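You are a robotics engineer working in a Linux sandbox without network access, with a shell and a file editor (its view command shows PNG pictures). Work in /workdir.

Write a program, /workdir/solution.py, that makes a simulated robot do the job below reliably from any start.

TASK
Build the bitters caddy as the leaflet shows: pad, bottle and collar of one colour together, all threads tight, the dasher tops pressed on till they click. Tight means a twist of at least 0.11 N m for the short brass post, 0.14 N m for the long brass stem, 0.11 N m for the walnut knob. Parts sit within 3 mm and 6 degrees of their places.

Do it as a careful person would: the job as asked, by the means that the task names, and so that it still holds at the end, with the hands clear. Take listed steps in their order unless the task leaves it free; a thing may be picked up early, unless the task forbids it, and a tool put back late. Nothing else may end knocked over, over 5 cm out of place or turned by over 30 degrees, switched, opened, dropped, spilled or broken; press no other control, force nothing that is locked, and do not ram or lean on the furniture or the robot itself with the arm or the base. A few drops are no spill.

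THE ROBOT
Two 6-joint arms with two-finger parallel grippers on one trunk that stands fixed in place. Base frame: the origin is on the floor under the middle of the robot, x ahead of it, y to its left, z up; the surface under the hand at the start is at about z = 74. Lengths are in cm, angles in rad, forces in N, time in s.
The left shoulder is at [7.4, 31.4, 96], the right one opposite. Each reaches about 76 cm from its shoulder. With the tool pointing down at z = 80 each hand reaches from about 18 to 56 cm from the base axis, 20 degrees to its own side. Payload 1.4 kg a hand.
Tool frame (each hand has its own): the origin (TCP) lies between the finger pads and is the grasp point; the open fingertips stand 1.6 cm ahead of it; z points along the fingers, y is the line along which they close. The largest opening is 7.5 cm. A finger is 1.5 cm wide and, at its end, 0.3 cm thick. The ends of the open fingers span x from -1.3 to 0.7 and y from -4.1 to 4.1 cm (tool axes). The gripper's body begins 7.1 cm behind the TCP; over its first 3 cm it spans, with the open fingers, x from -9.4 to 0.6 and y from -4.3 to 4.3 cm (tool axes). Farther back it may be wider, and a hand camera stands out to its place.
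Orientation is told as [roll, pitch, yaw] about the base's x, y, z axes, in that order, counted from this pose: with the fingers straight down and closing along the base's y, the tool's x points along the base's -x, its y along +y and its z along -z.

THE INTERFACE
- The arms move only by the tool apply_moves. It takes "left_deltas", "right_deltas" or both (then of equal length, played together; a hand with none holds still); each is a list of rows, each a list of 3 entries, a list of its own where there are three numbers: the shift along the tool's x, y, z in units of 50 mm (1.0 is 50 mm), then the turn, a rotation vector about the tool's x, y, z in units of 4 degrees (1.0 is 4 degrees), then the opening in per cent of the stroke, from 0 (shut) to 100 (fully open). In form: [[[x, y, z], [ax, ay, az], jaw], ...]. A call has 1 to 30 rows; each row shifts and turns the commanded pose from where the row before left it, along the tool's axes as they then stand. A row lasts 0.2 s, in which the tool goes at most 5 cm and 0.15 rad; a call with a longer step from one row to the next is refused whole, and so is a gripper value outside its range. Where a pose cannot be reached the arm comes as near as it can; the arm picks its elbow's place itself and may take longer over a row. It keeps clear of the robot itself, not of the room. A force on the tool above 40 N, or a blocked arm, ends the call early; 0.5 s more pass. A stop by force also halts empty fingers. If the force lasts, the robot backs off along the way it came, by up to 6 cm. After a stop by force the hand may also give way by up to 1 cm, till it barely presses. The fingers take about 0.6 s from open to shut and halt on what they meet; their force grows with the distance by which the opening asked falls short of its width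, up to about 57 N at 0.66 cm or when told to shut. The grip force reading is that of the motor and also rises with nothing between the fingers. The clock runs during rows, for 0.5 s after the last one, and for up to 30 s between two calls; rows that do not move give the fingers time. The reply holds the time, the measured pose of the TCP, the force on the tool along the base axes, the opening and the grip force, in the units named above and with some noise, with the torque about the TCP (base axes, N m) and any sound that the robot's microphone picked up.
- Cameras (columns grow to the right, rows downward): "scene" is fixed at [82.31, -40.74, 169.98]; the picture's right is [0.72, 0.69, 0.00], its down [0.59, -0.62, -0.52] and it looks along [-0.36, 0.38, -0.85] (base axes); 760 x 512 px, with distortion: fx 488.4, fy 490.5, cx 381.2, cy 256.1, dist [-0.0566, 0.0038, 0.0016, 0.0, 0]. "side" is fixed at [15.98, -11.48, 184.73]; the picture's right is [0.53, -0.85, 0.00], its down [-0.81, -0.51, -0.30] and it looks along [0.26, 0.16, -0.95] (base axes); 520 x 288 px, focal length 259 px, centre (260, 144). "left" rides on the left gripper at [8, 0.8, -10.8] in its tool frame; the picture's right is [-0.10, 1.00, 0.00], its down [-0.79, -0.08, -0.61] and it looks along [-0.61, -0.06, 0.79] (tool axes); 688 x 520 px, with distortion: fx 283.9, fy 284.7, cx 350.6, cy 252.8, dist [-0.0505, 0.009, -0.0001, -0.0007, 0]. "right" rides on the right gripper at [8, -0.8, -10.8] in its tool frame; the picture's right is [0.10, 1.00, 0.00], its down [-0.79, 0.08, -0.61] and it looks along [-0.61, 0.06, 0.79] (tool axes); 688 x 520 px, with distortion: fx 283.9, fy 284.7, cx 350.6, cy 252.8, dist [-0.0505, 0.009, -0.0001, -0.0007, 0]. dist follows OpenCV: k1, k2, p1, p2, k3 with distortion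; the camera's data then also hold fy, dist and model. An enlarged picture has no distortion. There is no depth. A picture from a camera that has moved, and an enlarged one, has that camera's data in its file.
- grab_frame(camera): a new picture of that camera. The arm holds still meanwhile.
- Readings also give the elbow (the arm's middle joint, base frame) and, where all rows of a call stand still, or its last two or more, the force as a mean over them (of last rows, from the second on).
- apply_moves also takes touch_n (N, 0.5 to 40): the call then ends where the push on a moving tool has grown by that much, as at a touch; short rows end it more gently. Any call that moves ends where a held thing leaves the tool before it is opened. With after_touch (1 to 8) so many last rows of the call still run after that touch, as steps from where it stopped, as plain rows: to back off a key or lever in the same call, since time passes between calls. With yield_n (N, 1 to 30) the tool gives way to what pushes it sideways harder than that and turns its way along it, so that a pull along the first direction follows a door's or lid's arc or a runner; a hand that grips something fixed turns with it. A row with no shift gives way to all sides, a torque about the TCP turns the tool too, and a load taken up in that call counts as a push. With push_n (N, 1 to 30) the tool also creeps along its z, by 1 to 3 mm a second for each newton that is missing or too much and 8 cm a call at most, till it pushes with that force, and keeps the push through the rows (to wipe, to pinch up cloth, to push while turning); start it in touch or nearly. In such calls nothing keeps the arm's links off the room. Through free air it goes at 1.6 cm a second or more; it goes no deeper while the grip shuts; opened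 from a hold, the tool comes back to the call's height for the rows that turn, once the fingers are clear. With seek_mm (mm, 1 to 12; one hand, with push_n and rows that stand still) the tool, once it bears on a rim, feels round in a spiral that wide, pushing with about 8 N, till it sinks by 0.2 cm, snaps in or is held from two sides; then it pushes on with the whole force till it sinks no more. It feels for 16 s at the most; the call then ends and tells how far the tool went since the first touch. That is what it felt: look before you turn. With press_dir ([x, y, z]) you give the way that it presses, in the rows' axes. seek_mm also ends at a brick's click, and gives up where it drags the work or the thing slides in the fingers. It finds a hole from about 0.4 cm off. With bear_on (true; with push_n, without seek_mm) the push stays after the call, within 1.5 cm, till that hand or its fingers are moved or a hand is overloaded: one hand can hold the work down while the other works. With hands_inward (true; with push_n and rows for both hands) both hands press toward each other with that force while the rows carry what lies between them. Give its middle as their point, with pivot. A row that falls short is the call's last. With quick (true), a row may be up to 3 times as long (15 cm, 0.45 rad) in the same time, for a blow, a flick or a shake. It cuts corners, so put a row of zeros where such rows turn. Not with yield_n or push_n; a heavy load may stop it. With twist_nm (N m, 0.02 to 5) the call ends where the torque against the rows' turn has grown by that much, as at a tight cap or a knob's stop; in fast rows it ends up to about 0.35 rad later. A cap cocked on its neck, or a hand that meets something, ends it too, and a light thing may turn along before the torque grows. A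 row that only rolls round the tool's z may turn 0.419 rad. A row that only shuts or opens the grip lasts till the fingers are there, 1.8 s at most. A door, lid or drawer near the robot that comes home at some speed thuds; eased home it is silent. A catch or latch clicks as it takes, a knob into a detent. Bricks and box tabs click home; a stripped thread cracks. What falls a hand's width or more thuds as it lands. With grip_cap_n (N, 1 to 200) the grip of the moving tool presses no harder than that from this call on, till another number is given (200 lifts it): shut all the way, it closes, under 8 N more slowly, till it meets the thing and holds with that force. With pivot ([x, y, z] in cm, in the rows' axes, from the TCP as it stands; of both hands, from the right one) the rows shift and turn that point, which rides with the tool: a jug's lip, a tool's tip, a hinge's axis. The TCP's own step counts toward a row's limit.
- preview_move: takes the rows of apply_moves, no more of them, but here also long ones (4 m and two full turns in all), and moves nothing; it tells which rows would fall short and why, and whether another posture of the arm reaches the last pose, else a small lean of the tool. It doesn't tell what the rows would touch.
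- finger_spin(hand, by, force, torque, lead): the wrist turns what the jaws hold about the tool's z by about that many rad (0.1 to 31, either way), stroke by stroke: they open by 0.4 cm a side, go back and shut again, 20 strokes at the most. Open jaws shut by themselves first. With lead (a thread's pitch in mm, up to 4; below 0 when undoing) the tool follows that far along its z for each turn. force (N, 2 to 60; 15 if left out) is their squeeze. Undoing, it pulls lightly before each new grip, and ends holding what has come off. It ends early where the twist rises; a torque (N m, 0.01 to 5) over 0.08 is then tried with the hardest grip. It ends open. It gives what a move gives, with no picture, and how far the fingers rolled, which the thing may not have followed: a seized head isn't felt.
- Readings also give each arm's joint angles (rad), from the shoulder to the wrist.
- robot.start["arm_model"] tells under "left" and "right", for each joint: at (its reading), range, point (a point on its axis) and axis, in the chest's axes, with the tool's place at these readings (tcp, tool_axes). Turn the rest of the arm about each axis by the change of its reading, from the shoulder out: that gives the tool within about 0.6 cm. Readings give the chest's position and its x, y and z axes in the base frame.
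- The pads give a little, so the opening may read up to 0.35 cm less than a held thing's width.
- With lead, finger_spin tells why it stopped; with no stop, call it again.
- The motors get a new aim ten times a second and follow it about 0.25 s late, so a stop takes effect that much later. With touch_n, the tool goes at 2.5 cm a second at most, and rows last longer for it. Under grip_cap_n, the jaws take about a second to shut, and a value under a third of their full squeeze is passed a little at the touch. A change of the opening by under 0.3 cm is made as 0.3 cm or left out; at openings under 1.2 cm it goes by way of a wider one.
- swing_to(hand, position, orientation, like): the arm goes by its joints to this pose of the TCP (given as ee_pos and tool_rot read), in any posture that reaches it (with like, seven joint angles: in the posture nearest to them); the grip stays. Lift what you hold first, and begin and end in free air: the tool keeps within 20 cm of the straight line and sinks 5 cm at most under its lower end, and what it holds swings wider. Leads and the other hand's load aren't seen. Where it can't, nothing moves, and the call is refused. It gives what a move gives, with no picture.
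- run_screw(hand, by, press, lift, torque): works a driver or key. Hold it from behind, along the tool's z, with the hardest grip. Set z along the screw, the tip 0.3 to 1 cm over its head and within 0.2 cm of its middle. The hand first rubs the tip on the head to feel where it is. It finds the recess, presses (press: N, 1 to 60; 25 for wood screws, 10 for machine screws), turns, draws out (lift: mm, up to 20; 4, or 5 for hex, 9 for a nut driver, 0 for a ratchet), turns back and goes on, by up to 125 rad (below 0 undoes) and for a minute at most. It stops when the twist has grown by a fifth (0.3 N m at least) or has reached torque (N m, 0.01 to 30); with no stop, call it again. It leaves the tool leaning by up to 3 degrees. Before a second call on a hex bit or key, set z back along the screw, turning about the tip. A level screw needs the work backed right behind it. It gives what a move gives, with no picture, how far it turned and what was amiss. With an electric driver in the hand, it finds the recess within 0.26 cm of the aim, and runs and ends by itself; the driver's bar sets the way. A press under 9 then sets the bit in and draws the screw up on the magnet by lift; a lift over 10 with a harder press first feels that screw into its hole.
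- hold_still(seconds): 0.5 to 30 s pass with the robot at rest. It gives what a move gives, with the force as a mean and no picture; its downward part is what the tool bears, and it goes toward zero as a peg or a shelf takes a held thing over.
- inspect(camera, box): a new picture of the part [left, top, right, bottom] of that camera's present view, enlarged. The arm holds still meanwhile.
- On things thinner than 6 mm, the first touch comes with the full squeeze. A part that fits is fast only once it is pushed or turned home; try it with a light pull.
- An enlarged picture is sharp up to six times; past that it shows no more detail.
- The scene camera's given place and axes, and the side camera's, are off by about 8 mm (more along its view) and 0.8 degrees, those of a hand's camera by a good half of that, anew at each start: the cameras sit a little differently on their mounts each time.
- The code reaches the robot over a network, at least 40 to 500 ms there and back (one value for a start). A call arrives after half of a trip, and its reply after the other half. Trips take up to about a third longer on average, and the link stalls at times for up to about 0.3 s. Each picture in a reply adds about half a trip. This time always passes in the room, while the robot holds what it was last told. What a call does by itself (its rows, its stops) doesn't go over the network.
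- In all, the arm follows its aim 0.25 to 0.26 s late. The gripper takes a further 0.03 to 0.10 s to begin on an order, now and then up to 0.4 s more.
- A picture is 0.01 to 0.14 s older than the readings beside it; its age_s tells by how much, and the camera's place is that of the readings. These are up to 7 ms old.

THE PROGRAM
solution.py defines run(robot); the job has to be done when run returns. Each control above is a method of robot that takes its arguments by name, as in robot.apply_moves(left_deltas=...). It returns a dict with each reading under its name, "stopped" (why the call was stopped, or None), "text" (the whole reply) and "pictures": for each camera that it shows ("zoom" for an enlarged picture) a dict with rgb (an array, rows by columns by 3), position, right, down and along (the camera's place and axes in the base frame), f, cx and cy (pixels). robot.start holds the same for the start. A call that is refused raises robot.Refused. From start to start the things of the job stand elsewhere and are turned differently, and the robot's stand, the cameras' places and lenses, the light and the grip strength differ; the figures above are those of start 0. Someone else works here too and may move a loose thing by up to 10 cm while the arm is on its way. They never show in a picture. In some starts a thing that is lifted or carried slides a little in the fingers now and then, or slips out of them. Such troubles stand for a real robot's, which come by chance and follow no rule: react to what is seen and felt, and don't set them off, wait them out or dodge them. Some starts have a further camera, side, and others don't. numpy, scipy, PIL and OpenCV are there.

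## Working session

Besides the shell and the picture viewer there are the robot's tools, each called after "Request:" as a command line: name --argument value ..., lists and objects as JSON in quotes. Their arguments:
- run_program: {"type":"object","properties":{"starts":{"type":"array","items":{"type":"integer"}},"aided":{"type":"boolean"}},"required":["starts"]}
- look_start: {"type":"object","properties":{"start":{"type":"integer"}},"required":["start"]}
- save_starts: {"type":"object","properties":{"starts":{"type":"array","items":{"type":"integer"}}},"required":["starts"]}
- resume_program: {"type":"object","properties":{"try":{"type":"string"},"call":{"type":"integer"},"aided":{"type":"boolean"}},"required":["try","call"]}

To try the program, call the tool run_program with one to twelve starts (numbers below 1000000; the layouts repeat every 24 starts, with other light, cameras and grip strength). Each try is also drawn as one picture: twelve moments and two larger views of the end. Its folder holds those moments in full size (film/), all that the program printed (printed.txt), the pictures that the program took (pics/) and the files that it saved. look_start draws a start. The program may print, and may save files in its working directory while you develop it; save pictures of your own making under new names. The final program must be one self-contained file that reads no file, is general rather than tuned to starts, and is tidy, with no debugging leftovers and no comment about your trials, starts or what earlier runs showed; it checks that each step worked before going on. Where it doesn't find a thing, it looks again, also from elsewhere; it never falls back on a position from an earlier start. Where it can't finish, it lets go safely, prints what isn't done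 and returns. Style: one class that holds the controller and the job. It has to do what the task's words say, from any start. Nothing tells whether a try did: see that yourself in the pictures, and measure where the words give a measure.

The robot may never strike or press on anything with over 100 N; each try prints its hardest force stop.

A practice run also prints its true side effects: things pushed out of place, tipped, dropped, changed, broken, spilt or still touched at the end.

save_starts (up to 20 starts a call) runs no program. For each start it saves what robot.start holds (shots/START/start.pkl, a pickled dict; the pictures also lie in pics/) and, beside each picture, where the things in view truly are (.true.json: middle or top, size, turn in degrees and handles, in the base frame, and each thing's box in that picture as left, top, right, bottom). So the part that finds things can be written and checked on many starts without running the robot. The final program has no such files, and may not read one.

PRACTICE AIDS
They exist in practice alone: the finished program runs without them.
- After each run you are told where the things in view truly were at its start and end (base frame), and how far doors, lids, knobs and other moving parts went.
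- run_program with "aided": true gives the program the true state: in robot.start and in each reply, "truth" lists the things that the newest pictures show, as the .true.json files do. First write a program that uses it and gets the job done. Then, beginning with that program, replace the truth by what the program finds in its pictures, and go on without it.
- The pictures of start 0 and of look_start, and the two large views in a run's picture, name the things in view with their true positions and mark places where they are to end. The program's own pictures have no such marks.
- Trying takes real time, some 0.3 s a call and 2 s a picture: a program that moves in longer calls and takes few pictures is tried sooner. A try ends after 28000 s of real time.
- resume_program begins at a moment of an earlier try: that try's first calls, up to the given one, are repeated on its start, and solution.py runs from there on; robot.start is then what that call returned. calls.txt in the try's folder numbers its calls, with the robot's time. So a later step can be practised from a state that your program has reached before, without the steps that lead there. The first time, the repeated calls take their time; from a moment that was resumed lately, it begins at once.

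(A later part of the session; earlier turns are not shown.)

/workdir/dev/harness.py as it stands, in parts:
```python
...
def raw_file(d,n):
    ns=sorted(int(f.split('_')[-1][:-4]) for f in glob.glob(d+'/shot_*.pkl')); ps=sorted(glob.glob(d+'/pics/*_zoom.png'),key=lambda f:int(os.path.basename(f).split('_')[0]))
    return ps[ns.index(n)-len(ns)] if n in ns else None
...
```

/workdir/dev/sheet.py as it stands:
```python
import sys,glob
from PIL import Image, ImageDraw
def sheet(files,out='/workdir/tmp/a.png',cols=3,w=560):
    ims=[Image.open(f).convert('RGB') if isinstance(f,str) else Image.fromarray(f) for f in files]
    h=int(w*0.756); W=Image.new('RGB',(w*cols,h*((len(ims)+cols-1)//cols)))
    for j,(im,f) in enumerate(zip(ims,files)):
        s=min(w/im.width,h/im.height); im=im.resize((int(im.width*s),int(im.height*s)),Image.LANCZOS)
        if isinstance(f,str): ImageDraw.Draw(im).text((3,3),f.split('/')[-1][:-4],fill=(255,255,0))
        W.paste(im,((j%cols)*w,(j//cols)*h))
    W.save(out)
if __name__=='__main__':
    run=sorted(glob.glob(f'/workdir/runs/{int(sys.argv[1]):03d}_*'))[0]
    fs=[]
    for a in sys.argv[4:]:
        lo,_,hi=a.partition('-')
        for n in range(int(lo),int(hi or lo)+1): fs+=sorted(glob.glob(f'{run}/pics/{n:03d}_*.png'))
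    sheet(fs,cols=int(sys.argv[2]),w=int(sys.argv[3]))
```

```bash
cd /workdir; cat src/60_handling.py; cat dev/harness.py
```

```text
    # ---- Handling ----

    def sight(self, shot, part, span, doubt, least):
        """Corrects the pose of a part that isn't held, and tells whether the picture shows it."""
        sure, seen = self.compare(shot, part, part.pose, span, doubt)
        if sure > least:
            part.pose = seen
        return sure > least

    def sight_loose(self, shot, part, span):
        if not self.sight(shot, part, span, [1, 1, 0.3, 0.01, 0.01, 0.1], 0.45 if part.colour in POCKETS else 0.6):
            self.lose(part)
            raise RuntimeError(f"the {part.name} isn't where it was")

    def sight_held(self, shot):
        """Corrects how the part sits in the fingers, in which it may have slid or swung."""
        arm, part, tool = shot.arm, shot.arm.held, shot.hand.pose
        doubt = [0.3, 0.04, 0.2, 0.006, 0.06, 0.06 if part.kind == "plate" else 0.006]
        best, grasp, covers = 0, arm.grasp, [shot.hand, *self.known(part)]
        for swing, span in [(0, 0.6)] + [(swing, 1.5) for swing in (0, 0.15, -0.15, 0.3, -0.3, 0.5, -0.5)]:
            if best < 0.85:
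                seen, share = self.locate(shot, part.shape, tool @ pose(PAD, swing * Y) @ pose(-PAD) @ arm.grasp, span,
                                          doubt, covers, tool @ pose(PAD), tool[:3, [0, 2]].T)
                if share / KINDS[part.kind].clear > max(best + 0.03, 0.4):
                    best, grasp = share / KINDS[part.kind].clear, inv(tool) @ seen
        self._s = best
        arm.grasp = grasp

    def best_hold(self, arm, part, opening, leans):
        """The hand's best pose in the part's frame, with one of these leans against the part's axis."""
        headings = np.arange(4) * np.pi / 2 if part.kind == "plate" else np.arange(24) * np.pi / 12
        offsets = [0, -0.8, -1.6] if lies(part.pose) and part.colour == "brass" else [0]
        headings, leans, offsets = grid(headings, leans, offsets).T
        points = np.outer(KINDS[part.kind].hold + offsets, Z) + 0.15 * part.pose[2, :3] * lies(part.pose)
        tools = part.pose @ aimed(points, headings, leans, PAD)
        kept = tools[:, 2, 2] < -0.55
        tools, things = tools[kept], self.obstacles(arm, part)
        floor = moved(part.pose, part.shape.cloud)[:, 2].min() - 0.35
        costs = sum(self.rate(arm, pose(rise * Z) @ tools, opening, things, floor)[1] for rise in (0, 4))
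        costs += (2 * np.arccos(-tools[:, 2, 2].clip(-1)) + 2 * abs(tools[:, 2, 1]) - 0.5 * offsets[kept]
                  + 0.2 * norm(difference(self.tool(arm), tools)[:, 3:], axis=1))
        costs += 2 * sum((tools[:, :3, 1] @ closing) ** 8 for closing in part.missed)
        return inv(part.pose) @ tools[self.cheapest(costs, f"the hand can't get at the {part.name}")]

    def take_hold(self, arm, part, leans):
        """Closes the fingers on a part, after a look at it and its neighbours from just above."""
        kind = KINDS[part.kind]
        low = lies(part.pose) or kind.hold < 1.2  # wider fingers could straddle a tray's rim there
        opening = round(kind.width + (1 if low else 1.6), 1)
        self.grip(arm, opening)
        for attempt in range(5):
            hold = self.best_hold(arm, part, opening, leans)
            cloud = moved(part.pose, part.shape.cloud)
            rise = max(4, cloud[:, 2].max() + 2.5 - moved(part.pose @ hold, [PAD])[0, 2])
            hover = pose(rise * Z) @ part.pose @ hold
            way = difference(self.tool(arm), hover)
            if attempt and norm(way[:3]) < 1.5 and norm(way[3:]) < 0.2:
                break
            self.go(arm, hover)
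            self.settle(arm, 0.4)
            shot = self.look(arm, cloud, 4)
            self.sight_loose(shot, part, 3)
            for other in self.known(part):
                if not other.on and in_view(shot, moved(other.pose, other.shape.cloud), [shot.hand, part]).mean() > 0.5:
                    self.sight(shot, other, 2.5, [1, 1, 0.3, 0.01, 0.01, 0.05], 0.75)
        self.line(arm, hover)
        self.settle(arm, 0.15)
        self.sight_loose(self.look(arm, moved(part.pose, part.shape.cloud), 2.2), part, 0.7)
        self.line(arm, pose((rise - 1.5) * Z) @ part.pose @ hold)
        self.line(arm, part.pose @ hold, 0.2)
        self.settle(arm, 0.15)
        self.grip(arm, 0, kind.squeeze)
        if abs(arm.width - kind.width + 0.1) > 0.3:
            part.missed.append(self.tool(arm)[:3, 1])
            raise RuntimeError(f"the fingers missed the {part.name}")
        arm.held, arm.grasp = part, inv(self.tool(arm)) @ part.pose
        arm.grasp = pose(-Y * moved(arm.grasp, [moved(hold, [PAD])[0] * Z])[0, 1]) @ arm.grasp

    def pick(self, arm, part, leans):
        self.take_hold(arm, part, leans)
        part.on, part.missed = False, []
        self.line(arm, pose(4.5 * Z) @ kinematics(arm.true, arm.goal)[0], 0.2)

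    def let_go(self, arm):
        part = arm.held
        arm.goal = arm.joints
        self.follow(arm, [arm.goal] * 8, -Z, shake=(2, 0))
        part.pose = self.tool(arm) @ arm.grasp
        self.grip(arm, arm.width + 1.2)
        arm.held = None
        top = max(moved(one.pose, one.shape.cloud)[:, 2].max() for one in self.known() if one is part or one.on and part.on)
        self.line(arm, pose(np.clip(top + 1.5 - self.tool(arm)[2, 3], 4, 8) * Z) @ self.tool(arm), 0.25)

    def set_down(self, arm, on_side):
        """Puts the held part on the free strip along the table's front: standing, or lying handy for standing it up."""
        part = arm.held
        self.sight_held(self.look(arm, moved(self.tool(arm) @ arm.grasp, part.shape.cloud), 1))
        closing, ahead = arm.grasp[1:3, :3]
        roll = np.arctan2(-closing[0], closing[1])
        arm.grasp = arm.grasp @ spin(Z, roll + np.pi * (ahead[:2] @ [np.cos(roll), np.sin(roll)] < 0))
        rest = on_its_side(part.shape) if on_side else np.eye(4)
        # A hand that would lean too far leaves the part slightly tipped, and it rocks upright.
        tipped = rest if on_side else spin(Y, np.clip(np.arccos(-ahead[2]) - STEEPEST, 0, 0.15))
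        tipped = pose(-Z * moved(tipped, part.shape.cloud)[:, 2].min()) @ tipped
        places = grid([25, 28, 31], np.outer([1, -1], [15, 19, 24, 29, 34]).ravel(), [TABLE], np.arange(24) * np.pi / 12)
        places = pose(places[:, :3], np.outer(places[:, 3], Z))
        things, opening = [RIMS, *self.obstacles(arm)], round(arm.width + 1.2, 1)
        holds = [tipped @ inv(arm.grasp)] + [rest @ aimed(KINDS[part.kind].hold * Z, np.pi, ASKEW, PAD)] * on_side
        costs = sum(self.rate(arm, pose(rise * Z) @ places @ hold, opening, things, TABLE - 0.5)[1]
                    for rise in (0, 4) for hold in holds)
        costs += (3 - self.clearance(part.shape, places @ rest, things, 0)) ** 2
        place = places[self.cheapest(costs, f"there is no room to put the {part.name} down")]
        self.go(arm, pose(3 * Z) @ place @ holds[0])
        self.settle(arm)
        self.line(arm, place @ holds[0], 0.15)
        self.follow(arm, [arm.goal] * 12, -3 * Z, shake=(2, 1))
        self.tell("  set down", inv(place @ tipped) @ self.tool(arm) @ arm.grasp, self.reply[arm.name + "_moment"])
        self.let_go(arm)
        part.pose = place @ rest

    def fetch(self, part):
        """Lifts a part, standing it up first if it lies, and tells which hand has it."""
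        self.find(part)
        arm = self.left if part.pose[1, 3] > WORK[1] else self.right
        self.park(self.other(arm))
        if lies(part.pose):
            self.pick(arm, part, np.outer([1, -1], np.arange(4, 9) * np.pi / 12).ravel())
            self.set_down(arm, True)
            self.pick(arm, part, [ASKEW])
            self.set_down(arm, False)
        # Only at about this lean do the fingers pass between the bottles with the plate.
        self.pick(arm, part, [0.33, 0.39] if part.kind == "plate" else np.arange(10) * 0.09)
        return arm

    # ---- Fitting ----

    def easiest_turn(self, arm, target):
        """The turn about the target's axis at which the hand best brings its part there."""
        part = arm.held
        turns = spin(Z, np.arange(4) * np.pi / 2 if part.kind == "plate" else np.arange(24) * np.pi / 12)
        things, opening = self.obstacles(arm), round(arm.width + 1.2, 1)
        stages = [np.eye(4), pose((KINDS[part.kind].hovers + 1.5) * Z)] + [spin(Z, -0.9)] * (part.kind in THREADS)
        costs = sum(self.rate(arm, target @ stage @ turns @ inv(arm.grasp), opening, things, TABLE)[1]
                    for stage in stages)
        return turns[self.cheapest(costs, f"there is no room to fit the {part.name}")]

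    def sight_seat(self, arm, seat, grasp_too):
        """Corrects the pose of the held part's host, and maybe the grasp, and tells whether the host is in sight."""
        part, host = arm.held, arm.held.host
        shown = np.vstack([moved(self.tool(arm) @ arm.grasp, part.shape.cloud), moved(host.pose @ seat, [-2 * Z])])
        shot = self.look(arm, shown, 3)
        if grasp_too:
            self.sight_held(shot)
        part.pose = shot.hand.pose @ arm.grasp
        if not self.sight_caddy(shot):
            return False
        play = {"bottle": [0.08, 0.08, 0.01, 0.003, 0.003, 0.001], "plate": [0.05, 0.05, 0.03, 0.002, 0.002, 0.04]}
        if host.kind in play and self.sight(shot, host, 0.2, play[host.kind], 0.6):
            host.place = inv(self.base.pose) @ host.pose
        return True

    def line_up(self, arm):
        """Holds the part above its seat, by pictures of both. Gives the seat, turned as suits the hand."""
        part, kind, planned = arm.held, KINDS[arm.held.kind], None
        for attempt in range(5):
            if planned is None or norm(difference(planned, arm.grasp)[3:]) > 0.1:
                seat, planned = part.seat @ self.easiest_turn(arm, part.host.pose @ part.seat), arm.grasp
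            hover = part.host.pose @ seat @ pose(kind.hovers * Z) @ inv(arm.grasp)
            way = difference(self.tool(arm), hover)
            if attempt and norm(way[:3]) < 0.8 and norm(way[3:]) < 0.06:
                return seat
            self.go(arm, pose(1.5 * Z) @ hover)
            self.line(arm, hover, 0.2)
            self.settle(arm)
            if not self.sight_seat(arm, seat, True):
                self.find_caddy(arm)
        raise RuntimeError(f"the {part.name} doesn't come to rest over its seat")

    def mate(self, arm):
        """Slips the held part onto its host, wiggling it where it bears on a rim."""
        part, kind = arm.held, KINDS[arm.held.kind]
        seat = self.line_up(arm)

        def above(height):
            return part.host.pose @ seat @ pose(height * Z) @ inv(arm.grasp)

        def height():
            return (inv(part.host.pose @ seat) @ self.tool(arm) @ arm.grasp)[2, 3]

        if part.kind == "plate":
            self.line(arm, above(6.5), 0.1)
            self.settle(arm, 0.1)
        self.line(arm, above(kind.meets + 0.45), 0.1)
        self.settle(arm)
        self.sight_seat(arm, seat, False)
        self.line(arm, above(kind.meets + 0.35), 0.1)
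        self.settle(arm, 0.07)
        self.probe(arm, seat, "near")
        self.line(arm, above(kind.meets - 0.3), 0.05)
        angles, sinks = np.arange(14) * np.pi / 6, kind.meets - kind.rests > 0.3
        for sideways in (0, 0.8, 1.6, 2.4, 3.2) if sinks else (1.2, 0):
            pushes = np.c_[sideways * np.cos(angles), sideways * np.sin(angles), [-2.5] * 14]
            self.follow(arm, [arm.goal] * 14, pushes, shake=(2, 1.5))
            self.probe(arm, seat, f"wiggle{sideways}")
            if sinks and height() < kind.meets - 0.25:
                self.line(arm, above(kind.rests), 0.1, force=-1.5 * Z, shake=(1.5, 1.5))
                self.follow(arm, [arm.goal] * 10, -3 * Z, shake=(2, 0.5))
                break
        self.probe(arm, seat, "down")
        if height() > kind.rests + 0.25:
            raise RuntimeError(f"the {part.name} doesn't go on")
        if part.kind in THREADS:
            self.twist(arm, (self.tool(arm) @ arm.grasp)[:3, 3], 0.9)
            self.probe(arm, seat, "turned")
            arm.goal, before = arm.joints, height()
            self.follow(arm, [arm.goal] * 12, 4 * Z, shake=(2.5, 1))
            self.probe(arm, seat, "pulled")
            if height() > before + 0.45:
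                raise RuntimeError(f"the {part.name} hasn't caught its thread")

    def twist(self, arm, axis, angle):
        """Turns the tool clockwise about an upright axis, along the thread, and tells the torque at the end."""
        start = kinematics(arm.true, arm.goal)[0]
        angles = np.linspace(0, -angle, 13)
        tools = pose(axis + np.outer(angles, Z) * PITCH / (2 * np.pi)) @ spin(Z, angles) @ pose(-axis) @ start
        self.follow(arm, self.eased(arm, self.reach(arm, tools)[0], 1), -1.5 * Z * (angle > 0))
        return self.reply[arm.name + "_moment"][2]

    def tighten(self, arm, part):
        """Turns a part home with an upright hand, stroke by stroke, till it resists with more than the twist asked."""
        kind, (tight, squeeze) = KINDS[part.kind], THREADS[part.kind]

        def start(rise):
            point = moved(self.base.pose @ part.place, [(kind.hold + rise) * Z])[0]
            return point, aimed(point, self.bearing(arm, point) + 1.7, 0, PAD)

        self.grip(arm, kind.width + 1.2)
        self.go(arm, start(5)[1])
        self.settle(arm)
        if not self.sight_caddy(self.look(arm, moved(part.pose, part.shape.cloud), 5)):
            self.find_caddy(arm)
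            raise RuntimeError("the caddy has moved")
        free = []
        for stroke in range(int(kind.rests / 0.06) + 7):
            point, tool = start(max(0, kind.rests - 0.06 * stroke))
            self.line(arm, tool, 0.3)
            self.settle(arm)
            if stroke:  # the first stroke, with open fingers, tells the wrist's own friction
                self.grip(arm, 0, squeeze)
                if abs(arm.width - kind.width + 0.1) > 0.3:
                    self.lose(part)
                    raise RuntimeError(f"the {part.name} isn't on its thread")
            turned = hard = 0  # one plainly hard reading will do, or two that are hard enough
            while hard < 2 and (hard or turned < 3):
                step = 0.2 if hard else min(1.05, 3.15 - turned)
                twist, turned = self.twist(arm, point, step), turned + step
                self.tell("  stroke", stroke, turned, twist)
                excess = twist - np.median(free) - tight if stroke else 0
                hard = hard + 1 + (excess > 0.15) if excess > 0.04 else 0
                free += [] if hard else [twist]
            self.follow(arm, [arm.goal] * 2)
            self.grip(arm, kind.width + 1.2)
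            if hard:
                part.pose = self.base.pose @ part.place
                self.line(arm, pose(5 * Z) @ self.tool(arm), 0.3)
                return
            self.twist(arm, point, -turned)
        raise RuntimeError(f"the {part.name} doesn't get tight")

    def press(self, arm):
        """Presses the held dasher top down, ever harder, till it clicks."""
        force = 3
        while not arm.held.on and force < 36:
            self.follow(arm, [arm.goal] * 8, np.outer(np.linspace(force, force + 8, 6)[[0, 1, 2, 3, 4, 5, 5, 5]], -Z))
            force += 8
        self.tell("  press", force, arm.held.on, self.reply[arm.name + "_contact_force"])
        self.follow(arm, [arm.goal] * 6, np.outer(np.linspace(force, 0, 6), -Z))
        if not arm.held.on:
            raise RuntimeError("the dasher top doesn't click")
import sys,pickle,os,time,traceback,glob
sys.path.insert(0,'/workdir/dev')
os.environ.setdefault('OMP_NUM_THREADS','1'); os.environ.setdefault('OPENBLAS_NUM_THREADS','1')
import caddy
from caddy import *
cv2.setNumThreads(1)
np.set_printoptions(precision=3, suppress=True, linewidth=200)
import builtins
def print(*a,**k):
    if 'file' in k or not os.environ.get('IN_TRY'): return builtins.print(*a,**k)
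    with open('log.txt','a') as o: builtins.print(*a,file=o)
caddy.print=lambda *a: None if a[0].startswith("Setback") else (print(*a),builtins.print(*a))
class Tap:
    def __init__(s,robot,n=0): os.environ['IN_TRY']='1'; s._r=robot; s.n=n; s.start=robot.start; s.Refused=robot.Refused; s.truth=robot.start.get('truth'); s.log=[]
    def __getattr__(s,k):
        f=getattr(s._r,k)
        def g(**a):
            r=f(**a); s.n+=1
            if r.get('truth'): s.truth=r['truth']
            if r.get('stopped'): print(f'[{s.n}] STOPPED',r['stopped'][:200])
            extra=[l for l in r['text'].split('\n') if not l.startswith(('left_','right_','chest','time','stops so far','left joints','right joints')) and l.strip()] if 'time' in r else []
            if extra and not r.get('stopped'): print(f'[{s.n}]',' | '.join(extra)[:300])
            if 'time' in r:
                h=a.get('hand') or ('left' if 'left_deltas' in a else 'right')
                with open('trace.txt','a') as o: print(s.n,k[:5],h[0],len(a.get(h+'_deltas',[])),'t',r['time'],r[h+'_ee_pos'],r[h+'_tool_rot'],'w',r[h+'_grip_width'],r[h+'_grasp_force'],'F',r.get(h+'_mean force',r[h+'_contact_force']),r[h+'_moment'],*extra,file=o)
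            return r
        return g
def vec(T): return np.r_[T[:3,3],np.degrees(Rotation.from_matrix(T[:3,:3]).as_rotvec())]
def dif(A,B): d=difference(A,B); return np.r_[d[:3],np.degrees(d[3:])]
class Dev(CaddyBuilder):
    DRAW=True; KEEP=False
    def __init__(s,robot,state=None):
        if state:
            run,start,call=state; f=f"/workdir/runs/{run:03d}_start{start}/state_{call}.pkl"
            s.__dict__.update(pickle.load(open(f,'rb'))); s.robot=Tap(robot,call)
            for p in s.parts:
                p.shape=SHAPES[p.kind]
            s.base.done=True; s.__dict__.setdefault('chance',np.random.default_rng(0)); s.whim=0
        else: super().__init__(Tap(robot))
        s._drawn={}
    def say(s,*a):
        with open('log.txt','a') as o: print(f'[{s.robot.n}]',*a,file=o)
    def mark(s,name=''):
        d={k:v for k,v in s.__dict__.items() if k not in('robot','_drawn')}; d['reply']=dict(s.reply,pictures=None)
        pickle.dump(d,open(f'state_{s.robot.n}.pkl','wb')); s.say('=====',name,f't={s.reply["time"]:.0f} cpu={time.process_time():.0f}')
    def look(s,*a,**k):
        sh=super().look(*a,**k); sh.n=s.robot.n
        pickle.dump(dict(pose=sh.pose,focus=sh.focus,centre=sh.centre,hand=sh.hand.pose,width=sh.arm.width,arm=sh.arm.name,joints=sh.arm.joints),open(f'shot_{sh.n}.pkl','wb')); return sh
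    def fit(s,shot,shape,frame,doubt,covers=(),*a,**k):
        T,share=super().fit(shot,shape,frame,doubt,covers,*a,**k)
        s._share=share
        if not getattr(s,'_in',0): s.draw(shot,shape,T,share,covers)
        return T,share
    def locate(s,shot,shape,frame,span,doubt,covers=(),*a,**k):
        s._in=1; T,share=super().locate(shot,shape,frame,span,doubt,covers,*a,**k); s._in=0; s.draw(shot,shape,T,share,covers); return T,share
    def draw(s,shot,shape,T,share,covers):
        if s.DRAW and share>.15:
            if shot.n not in s._drawn: s._drawn={shot.n:(255*(shot.rgb/255.)**.7).astype(np.uint8)}
            im=s._drawn[shot.n]; P,uv,n=s.outline(shot,shape,T,250,covers)
            if len(uv):
                for u in uv: cv2.circle(im,tuple(np.round(u*16).astype(int).tolist()),14,(255,0,255),-1,cv2.LINE_AA,4)
                cv2.putText(im,f'{share:.2f}',tuple(np.clip(uv.min(0),15,480).astype(int).tolist()),0,.5,(255,255,0),1)
            cv2.imwrite(f'fit_{shot.n:04d}.jpg',im[...,::-1])
    def true(s,name): return [t for t in s.robot.truth if name in t['name']]
def raw_file(d,n):
    ns=sorted(int(f.split('_')[-1][:-4]) for f in glob.glob(d+'/shot_*.pkl')); ps=sorted(glob.glob(d+'/pics/*_zoom.png'),key=lambda f:int(os.path.basename(f).split('_')[0]))
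    return ps[ns.index(n)-len(ns)] if n in ns else None
def load_shot(run,n):
    d=glob.glob(f'/workdir/runs/{run:03d}_*')[0] if isinstance(run,int) else run
    m=pickle.load(open(f'{d}/shot_{n}.pkl','rb')); rgb=cv2.imread(raw_file(d,n))[...,::-1].copy()
    return Record(pose=m['pose'],focus=m['focus'],centre=m['centre'],rgb=rgb,image=cv2.GaussianBlur(rgb.astype(np.float32),(0,0),.8),fields={},n=n,width=m['width'],joints=m['joints'],armname=m['arm'],
                  hand=Record(shape=hand_shape(round(m['width'],1)).without_camera,pose=m['hand']))
def _settle(s,arm,*a):
    e=lambda:(moved(kinematics(arm.true,arm.goal)[0],[PAD])-moved(s.tool(arm),[PAD]))[0]*10
    e0=e(); n=s.robot.n; r=CaddyBuilder.settle(s,arm,*a)
    open('settle.txt','a').write(f'{s.robot.n} {arm.name} {a} {np.round(s.misses,2).tolist()}\n')
    if getattr(s,'VS',0): s.say('settle',e0.round(1),'->',e().round(1),s.robot.n-n,'bias',(arm.bias*1e3).round(0))
    return r
Dev.settle=_settle
NAMES={'post':'post','stem':'stem','knob':'knob','plate':'plate','bottle':'bottle','collar':'collar','top':'dasher'}
def true_parts(truth):
    out=[]
    for t in truth:
        w=t['name'].split(); k=NAMES.get(w[-1])
        if k:
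            T=pose([*t['centre'][:2],t['foot_top_z'][0]],Z*np.radians(t['yaw']))
            out.append(Record(kind=k,colour=w[0] if w[0] in POCKETS else None,shape=SHAPES[k],pose=T,placed=False,t=t))
    return out
def report_cal(s):
    print=s.say; r=s._cal; print((r.x[:30].reshape(2,15)*np.r_[[57.3]*6,1,1,1,[57.3]*3,1,1,1]).round(2)); f=r.fun[30:].reshape(-1,6)*([.4]*3+[.172]*3); print('views',[len(a.views) for a in s.arms],'rms',f.std(0).round(2),'max',abs(f).max(0).round(2),'base',vec(s.base.pose))

def _fmt(a):
    if isinstance(a,np.ndarray) and a.shape==(4,4): return vec(a).round(2)
    if isinstance(a,(float,np.floating)): return round(float(a),2)
    return a
Dev.tell=lambda s,*a: s.say(*map(_fmt,a))
def _sp(s,shot,part,*a,**k):
    T=part.pose; r=CaddyBuilder.sight(s,shot,part,*a,**k); s.say('    saw',part.name,r,round(s._sure,2),dif(T,part.pose).round(2)); return r
def _cmp(s,*a):
    r=CaddyBuilder.compare(s,*a); s._sure=r[0]; return r
def _sh(s,shot):
    T=shot.arm.grasp; r=CaddyBuilder.sight_held(s,shot); s.say('    held',round(s._s,2),dif(T,shot.arm.grasp).round(2),'grasp',vec(shot.arm.grasp).round(1)); return r
def _inst(s,part):
    s.say('install',part.name); CaddyBuilder.install(s,part); s.mark(part.name+' done')
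def _rec(s,shots,part,*a):
    D=s.DRAW; s.DRAW=False; CaddyBuilder.recognise(s,shots,part,*a); s.DRAW=D; s.say('  recognise',part.name,None if part.pose is None else vec(part.pose).round(1))
def _surv(s): s.mark('prepared'); report_cal(s); CaddyBuilder.survey(s); s.mark('surveyed')
def _bh(s,arm,part,*a):
    h=CaddyBuilder.best_hold(s,arm,part,*a); T=part.pose@h; s.say('  hold',vec(T)[:3].round(1),'tilt',round(np.degrees(np.arccos(-T[2,2]))),'q',s.reach(arm,T)[0].round(2)); return h
def _regain(s): s.mark('before regain'); CaddyBuilder.regain(s)
Dev.sight=_sp; Dev.sight_held=_sh; Dev.compare=_cmp; Dev.install=_inst; Dev.recognise=_rec; Dev.survey=_surv; Dev.best_hold=_bh; Dev.regain=_regain
def _sc(s,*a):
    T=s.base.pose; r=CaddyBuilder.sight_caddy(s,*a); s.say('    caddy',r,round(s._sure,2),dif(T,s.base.pose).round(2)); return r
Dev.sight_caddy=_sc
import copy
def _probe(s,arm,seat,label):
    part=arm.held; keep=(arm.grasp,[(p,p.pose) for p in s.parts])
    def off():
        A=part.host.pose@seat; B=s.tool(arm)@arm.grasp; b=s.bearing(arm,A[:3,3]); d=spin(Z,-b)[:3,:3]@(B[:3,3]-A[:3,3]); return (d*10).round(1)
    T=s.tool(arm); b=s.bearing(arm,T[:3,3]); hd=np.arctan2(-T[1,0],-T[0,0])-b
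    o=off()
    if s.PROBE:
        shown=np.vstack([moved(s.tool(arm)@arm.grasp,part.shape.cloud),moved(part.host.pose@seat,[-2*Z])]); shot=s.look(arm,shown,3)
        CaddyBuilder.sight_held(s,shot); o1=off(); CaddyBuilder.sight_caddy(s,shot); o2=off()
        s.say('PROBE',label,part.kind,arm.name,'heading',round(np.degrees((hd+np.pi)%(2*np.pi)-np.pi)),'fk',o,'held',o1,'caddy',o2,round(s._s,2),round(s._sure,2))
    else: s.say('PROBE',label,part.kind,arm.name,'heading',round(np.degrees((hd+np.pi)%(2*np.pi)-np.pi)),'fk',o)
    arm.grasp=keep[0]
    for p,T in keep[1]: p.pose=T
Dev.probe=_probe; Dev.PROBE=False
def resumed(robot,*cands):
    def miss(c):
        r=pickle.load(open(f"/workdir/runs/{c[0]:03d}_start{c[1]}/state_{c[2]}.pkl",'rb'))['reply']
        return abs(r['time']-robot.start['time'])*.05+sum(norm(np.subtract(r[k],robot.start[k])) for k in('left_ee_pos','right_ee_pos'))
    c=min(cands,key=miss); d=Dev(robot,c); d.say('resumed',c,miss(c)); return d
def go_on(d,count=99):
    try:
        for part in [p for p in d.parts if not p.done][:count]: d.persist(d.install,part)
    except Exception: d.say(traceback.format_exc()); builtins.print(traceback.format_exc()[-300:])
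```

```bash
cd /workdir; for s in 140 143 152 142 154; do echo == $s; grep -n -B8 "isn't where" runs/033_start$s/log.txt | cut -c1-170 | head -40; done
```

```text
== 140
18-[85]   recognise dasher [ 34.7 -27.1  73.3   0.2  -0.4  -0.1]
19-[85]   recognise dasher [ 44.  -35.5  73.9  -0.1   0.1  -0.2]
20-[85]   recognise dasher [45.2 30.2 74.   0.2  0.2  1.3]
21-[85]   recognise dasher [29.2 44.6 73.6 -0.1 -0.1  0.5]
22-[85] ===== surveyed t=148 cpu=48
23-[85] install brass post
24-[87]   hold [ 47.6 -26.1  75.9] tilt 0 q [-0.    0.82  1.56  0.69  1.56  1.28]
25-[90]     saw brass post False 0.24 [0. 0. 0. 0. 0. 0.]
26:[90] SETBACK the brass post isn't where it was
== 143
18-[84]   recognise dasher [ 34.1 -26.8  73.7  -0.1   0.1   0.3]
19-[84]   recognise dasher [ 42.1 -30.   74.   -0.4   0.1  -0.4]
20-[84]   recognise dasher [44.5 35.5 73.7  0.1  0.3  0.6]
21-[84]   recognise dasher [41.3 49.4 73.6  0.   0.2  1.2]
22-[84] ===== surveyed t=145 cpu=43
23-[84] install brass post
24-[86]   hold [ 50.6 -43.1  76.2] tilt 0 q [-0.2   1.09  1.04  0.98  1.59 -0.88]
25-[89]     saw brass post False 0.44 [0. 0. 0. 0. 0. 0.]
26:[89] SETBACK the brass post isn't where it was
== 152
18-[85]   recognise dasher [ 33.3 -30.1  73.7  -0.1   0.2   0.1]
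19-[85]   recognise dasher [ 44.8 -25.8  74.2  -0.1   0.2   0.2]
20-[85]   recognise dasher [24.2 45.8 73.9  0.   0.  -1.1]
21-[85]   recognise dasher [43.2 39.8 73.9 -0.1  0.2  0.4]
22-[85] ===== surveyed t=154 cpu=46
23-[85] install brass post
24-[87]   hold [ 52.  -39.7  76.6] tilt 0 q [-0.25  1.15  0.91  1.03  1.61  0.52]
25-[90]     saw brass post False 0.42 [0. 0. 0. 0. 0. 0.]
26:[90] SETBACK the brass post isn't where it was
--
44-[124]   recognise brass post None
45-[126]   recognise brass post None
46-[128]   recognise brass post None
47-[130]   recognise brass post None
48-[132]   recognise brass post None
49-[135]   recognise brass post [  54.2  -41.4   74.9 -101.7   40.9  101.5]
50-[136]   hold [ 52.2 -39.5  76.1] tilt 15 q [-0.2   0.91  1.38  0.58  1.75  0.58]
51-[139]     saw brass post False 0.38 [0. 0. 0. 0. 0. 0.]
52:[139] SETBACK the brass post isn't where it was
== 142
154-[398] PROBE down bottle left heading -4 fk [-0.3  0.   0.2]
155-[402]     caddy True 0.47 [ 0.01  0.09  0.04  0.3   0.25 -0.23]
156-[402]     saw orange bottle True 1.08 [-0.03  0.14 -0.08  1.39  0.18 -0.09]
157-[402]   confirm [   0.1     0.13   -0.04    1.41    0.5  -105.05]
158-[402] ===== orange bottle done t=914 cpu=63
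159-[402] install plate
160-[405]   hold [ 56.4 -27.2  76.4] tilt 18 q [0.05 0.97 1.25 0.52 1.54 0.11]
161-[408]     saw plate False 0.27 [0. 0. 0. 0. 0. 0.]
162:[408] SETBACK the plate isn't where it was
== 154
235-[575] PROBE down collar left heading -20 fk [ 0.  -0.8 -0.4]
236-[579]     caddy True 0.49 [-0.06 -0.18 -0.   -0.71 -0.51  0.4 ]
237-[579]     saw red collar True 0.88 [ 0.09  0.12  0.06 -0.83  0.46 -0.04]
238-[579]   confirm [-0.07 -0.    0.04 -0.79 -0.84 89.88]
239-[579] ===== red collar done t=1336 cpu=61
240-[579] install orange collar
241-[580]   hold [50.8 45.  76.3] tilt 1 q [-0.23  1.06  1.1   1.01  1.55 -1.33]
242-[584]     saw orange collar False 0.0 [0. 0. 0. 0. 0. 0.]
243:[584] SETBACK the orange collar isn't where it was
```

View /workdir/start0/pics/000_scene.png

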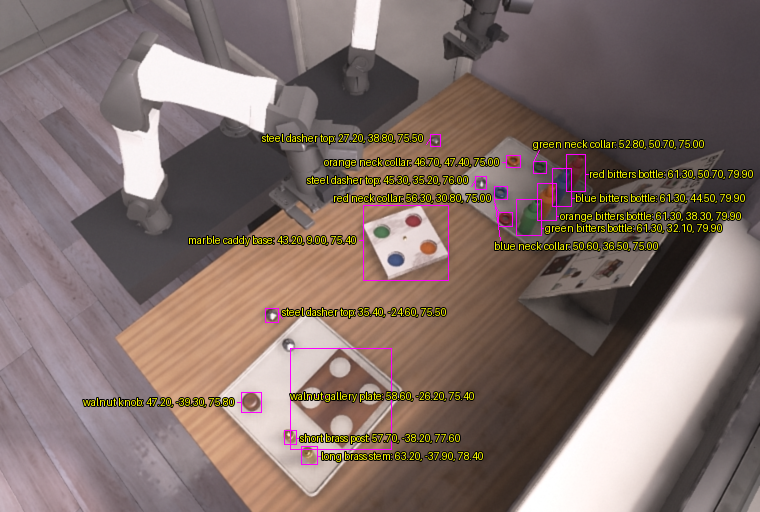

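```bash
cd /workdir; for s in 140 143 152; do echo == $s; grep -n "recognise brass\|recognise plate\|recognise knob" runs/033_start$s/log.txt | grep -v None | cut -c1-170 | head -8; done; ls runs/033_start140 | grep -v "fit_\|shot_\|state_"; cat dev/show.py
```

```text
== 140
6:[85]   recognise plate [ 58.3 -30.1  74.2  -0.1   0.4  85.9]
11:[85]   recognise brass stem [ 60.6 -43.8  73.9  -0.7   0.7   1.9]
16:[85]   recognise knob [ 44.3 -43.5  74.   -0.5   0.4  -1.3]
17:[85]   recognise brass post [ 48.4 -28.6  74.7 -82.2  59.9  82.2]
30:[95]   recognise brass post [ 50.1 -28.1  74.9 -90.1  53.   90.1]
== 143
6:[84]   recognise plate [ 57.3 -29.4  74.3  -0.3   0.2  -1.8]
11:[84]   recognise brass stem [ 61.  -41.7  73.9  -0.6   0.7   1.2]
16:[84]   recognise knob [ 44.7 -41.6  73.9  -0.4   0.3   0.5]
17:[84]   recognise brass post [ 48.6 -44.8  74.9 -30.2  86.6  30. ]
29:[92]   recognise brass post [ 48.2 -41.8  74.7 -32.9  85.9  32.8]
== 152
6:[85]   recognise plate [ 57.3 -26.   74.3  -0.2   0.2   0.6]
11:[85]   recognise brass stem [ 61.9 -38.1  74.   -0.2   0.4  -1.2]
16:[85]   recognise knob [ 45.6 -38.6  73.9  -0.3   0.1  -2.3]
17:[85]   recognise brass post [  53.9  -41.4   75.3 -102.3   40.1  102.2]
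49:[135]   recognise brass post [  54.2  -41.4   74.9 -101.7   40.9  101.5]
65:[162]   recognise brass post [  54.7  -41.1   74.9 -105.2   36.9  104.8]
calls.txt
film
film.png
log.txt
pics
printed.txt
settle.txt
solution.py
trace.txt
import sys,glob,os
from sheet import sheet
from harness import raw_file
run=sorted(glob.glob(f'/workdir/runs/{int(sys.argv[1].split(":")[0]):03d}_start'+(sys.argv[1].split(':')[1] if ':' in sys.argv[1] else '*')))[0]
fs=[]
for a in sys.argv[4:]:
    raw=a.endswith('r'); lo,_,hi=a.rstrip('r').partition('-')
    for n in range(int(lo),int(hi or lo)+1):
        f=f'{run}/fit_{n:04d}.jpg'
        fs+=[f] if os.path.exists(f) and not raw else [x for x in [raw_file(run,n)] if x]
names=[os.path.basename(f) for f in fs]; print(names)
sheet(fs,cols=int(sys.argv[2]),w=int(sys.argv[3]))
```

```bash
cd /workdir; sed -n 1,75p runs/033_start152/log.txt | cut -c1-190
```

```text
[14]     caddy True 0.91 [-0.11 -0.04  0.1  -0.    0.05 -0.1 ]
[60] ===== prepared t=125 cpu=6
[60] [[ 0.32 -0.35  0.83  1.9   2.45  3.82 -0.38  0.15  0.07  0.02 -0.19  0.09 -0.02 -0.03  0.04]
 [-0.18 -0.08  1.04  2.21 -2.09 -1.47  0.38 -0.15  0.09  0.29 -0.24 -0.09  0.03  0.02  0.02]]
[60] views [10, 7] rms [0.32 0.5  0.61 0.14 0.13 0.15] max [0.69 1.11 1.22 0.31 0.2  0.26] base [ 32.098   0.089  74.      0.      0.    -43.487]
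[85]   recognise plate [ 57.3 -26.   74.3  -0.2   0.2   0.6]
[85]   recognise blue bottle [45.  47.2 74.7  0.2  0.4  0.5]
[85]   recognise green bottle [58.3 31.2 74.5  0.7 -0.3 -1.6]
[85]   recognise red bottle [61.2 49.9 74.2  0.7  0.3  1. ]
[85]   recognise orange bottle [59.  37.3 74.7  0.6 -0.6  4.6]
[85]   recognise brass stem [ 61.9 -38.1  74.   -0.2   0.4  -1.2]
[85]   recognise blue collar [56.8 43.2 74.3  0.2  0.1  0. ]
[85]   recognise green collar [52.3 50.9 74.6  0.   0.  -1. ]
[85]   recognise red collar [53.4 32.6 74.   0.   0.1 -0.2]
[85]   recognise orange collar [51.5 44.9 74.1  0.   0.1 -1.1]
[85]   recognise knob [ 45.6 -38.6  73.9  -0.3   0.1  -2.3]
[85]   recognise brass post [  53.9  -41.4   75.3 -102.3   40.1  102.2]
[85]   recognise dasher [ 33.3 -30.1  73.7  -0.1   0.2   0.1]
[85]   recognise dasher [ 44.8 -25.8  74.2  -0.1   0.2   0.2]
[85]   recognise dasher [24.2 45.8 73.9  0.   0.  -1.1]
[85]   recognise dasher [43.2 39.8 73.9 -0.1  0.2  0.4]
[85] ===== surveyed t=154 cpu=46
[85] install brass post
[87]   hold [ 52.  -39.7  76.6] tilt 0 q [-0.25  1.15  0.91  1.03  1.61  0.52]
[90]     saw brass post False 0.42 [0. 0. 0. 0. 0. 0.]
[90] SETBACK the brass post isn't where it was
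[90] ===== before regain t=194 cpu=46
[91] install brass post
[93]   recognise brass post None
[95]   recognise brass post None
[97]   recognise brass post None
[99]   recognise brass post None
[101]   recognise brass post None
[103]   recognise brass post None
[105]   recognise brass post None
[107]   recognise brass post None
[109]   recognise brass post None
[111]   recognise brass post None
[113]   recognise brass post None
[115]   recognise brass post None
[118]   recognise brass post None
[120]   recognise brass post None
[122]   recognise brass post None
[124]   recognise brass post None
[126]   recognise brass post None
[128]   recognise brass post None
[130]   recognise brass post None
[132]   recognise brass post None
[135]   recognise brass post [  54.2  -41.4   74.9 -101.7   40.9  101.5]
[136]   hold [ 52.2 -39.5  76.1] tilt 15 q [-0.2   0.91  1.38  0.58  1.75  0.58]
[139]     saw brass post False 0.38 [0. 0. 0. 0. 0. 0.]
[139] SETBACK the brass post isn't where it was
[139] ===== before regain t=280 cpu=61
[140] install brass post
[142]   recognise brass post None
[144]   recognise brass post None
[146]   recognise brass post None
[148]   recognise brass post None
[150]   recognise brass post None
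[152]   recognise brass post None
[154]   recognise brass post None
[156]   recognise brass post None
[158]   recognise brass post None
[160]   recognise brass post None
[162]   recognise brass post [  54.7  -41.1   74.9 -105.2   36.9  104.8]
[163]   hold [ 52.5 -39.3  76.1] tilt 15 q [-0.19  0.91  1.37  0.57  1.73  0.49]
[166]     saw brass post True 0.96 [-0.41 -0.09  0.34 -0.46 -0.52 -0.15]
[166]     saw knob True 0.96 [-0.32  0.18  0.34  0.16 -0.05 -0.44]
[166]   hold [ 52.  -39.4  76.4] tilt 16 q [-0.19  0.88  1.41  0.54  1.73  0.49]
[171]     saw brass post True 0.88 [ 0.11 -0.02 -0.07  0.53  0.74  0.1 ]
[177]     held 0.8 [ 0.11  0.02 -0.16 -0.16 -0.71 -0.61] grasp [ -2.1   0.    1.9 141.9  -0.7 110.2]
[184]   set down [-0.26  0.12 -0.03 -0.03  0.13 -0.01] [0.0, -0.06, 0.01]
[188]   hold [30.9 14.9 75.9] tilt 42 q [ 1.13  0.8   1.77 -0.18  1.83  0.28]
[192]     saw brass post True 0.99 [ 0.11 -0.25  0.37  0.43 -0.41 -0.13]
[192]     saw blue collar True 0.93 [ 1.05  1.17  0.54 -0.07  0.13 -0.05]
```

```bash
cd /workdir/dev; python3 show.py 33:152 3 520 90 139 166 90r 139r 166r; cp ../tmp/a.png ../tmp/b.png; python3 - <<'E'
import glob,sys
from sheet import sheet
from harness import raw_file
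fs=[]
for s,ns in ((140,[90]),(143,[89]),(142,[408])):
    run=f'/workdir/runs/033_start{s}'
    for n in ns: fs.append(f'{run}/fit_{n:04d}.jpg')
for s,ns in ((140,[90]),(143,[89]),(142,[408])):
    run=f'/workdir/runs/033_start{s}'
    for n in ns: fs.append(raw_file(run,n))
sheet(fs,cols=3,w=520)
E
```

```text
['fit_0090.jpg', 'fit_0139.jpg', 'fit_0166.jpg', '111_zoom.png', '167_zoom.png', '197_zoom.png']
```

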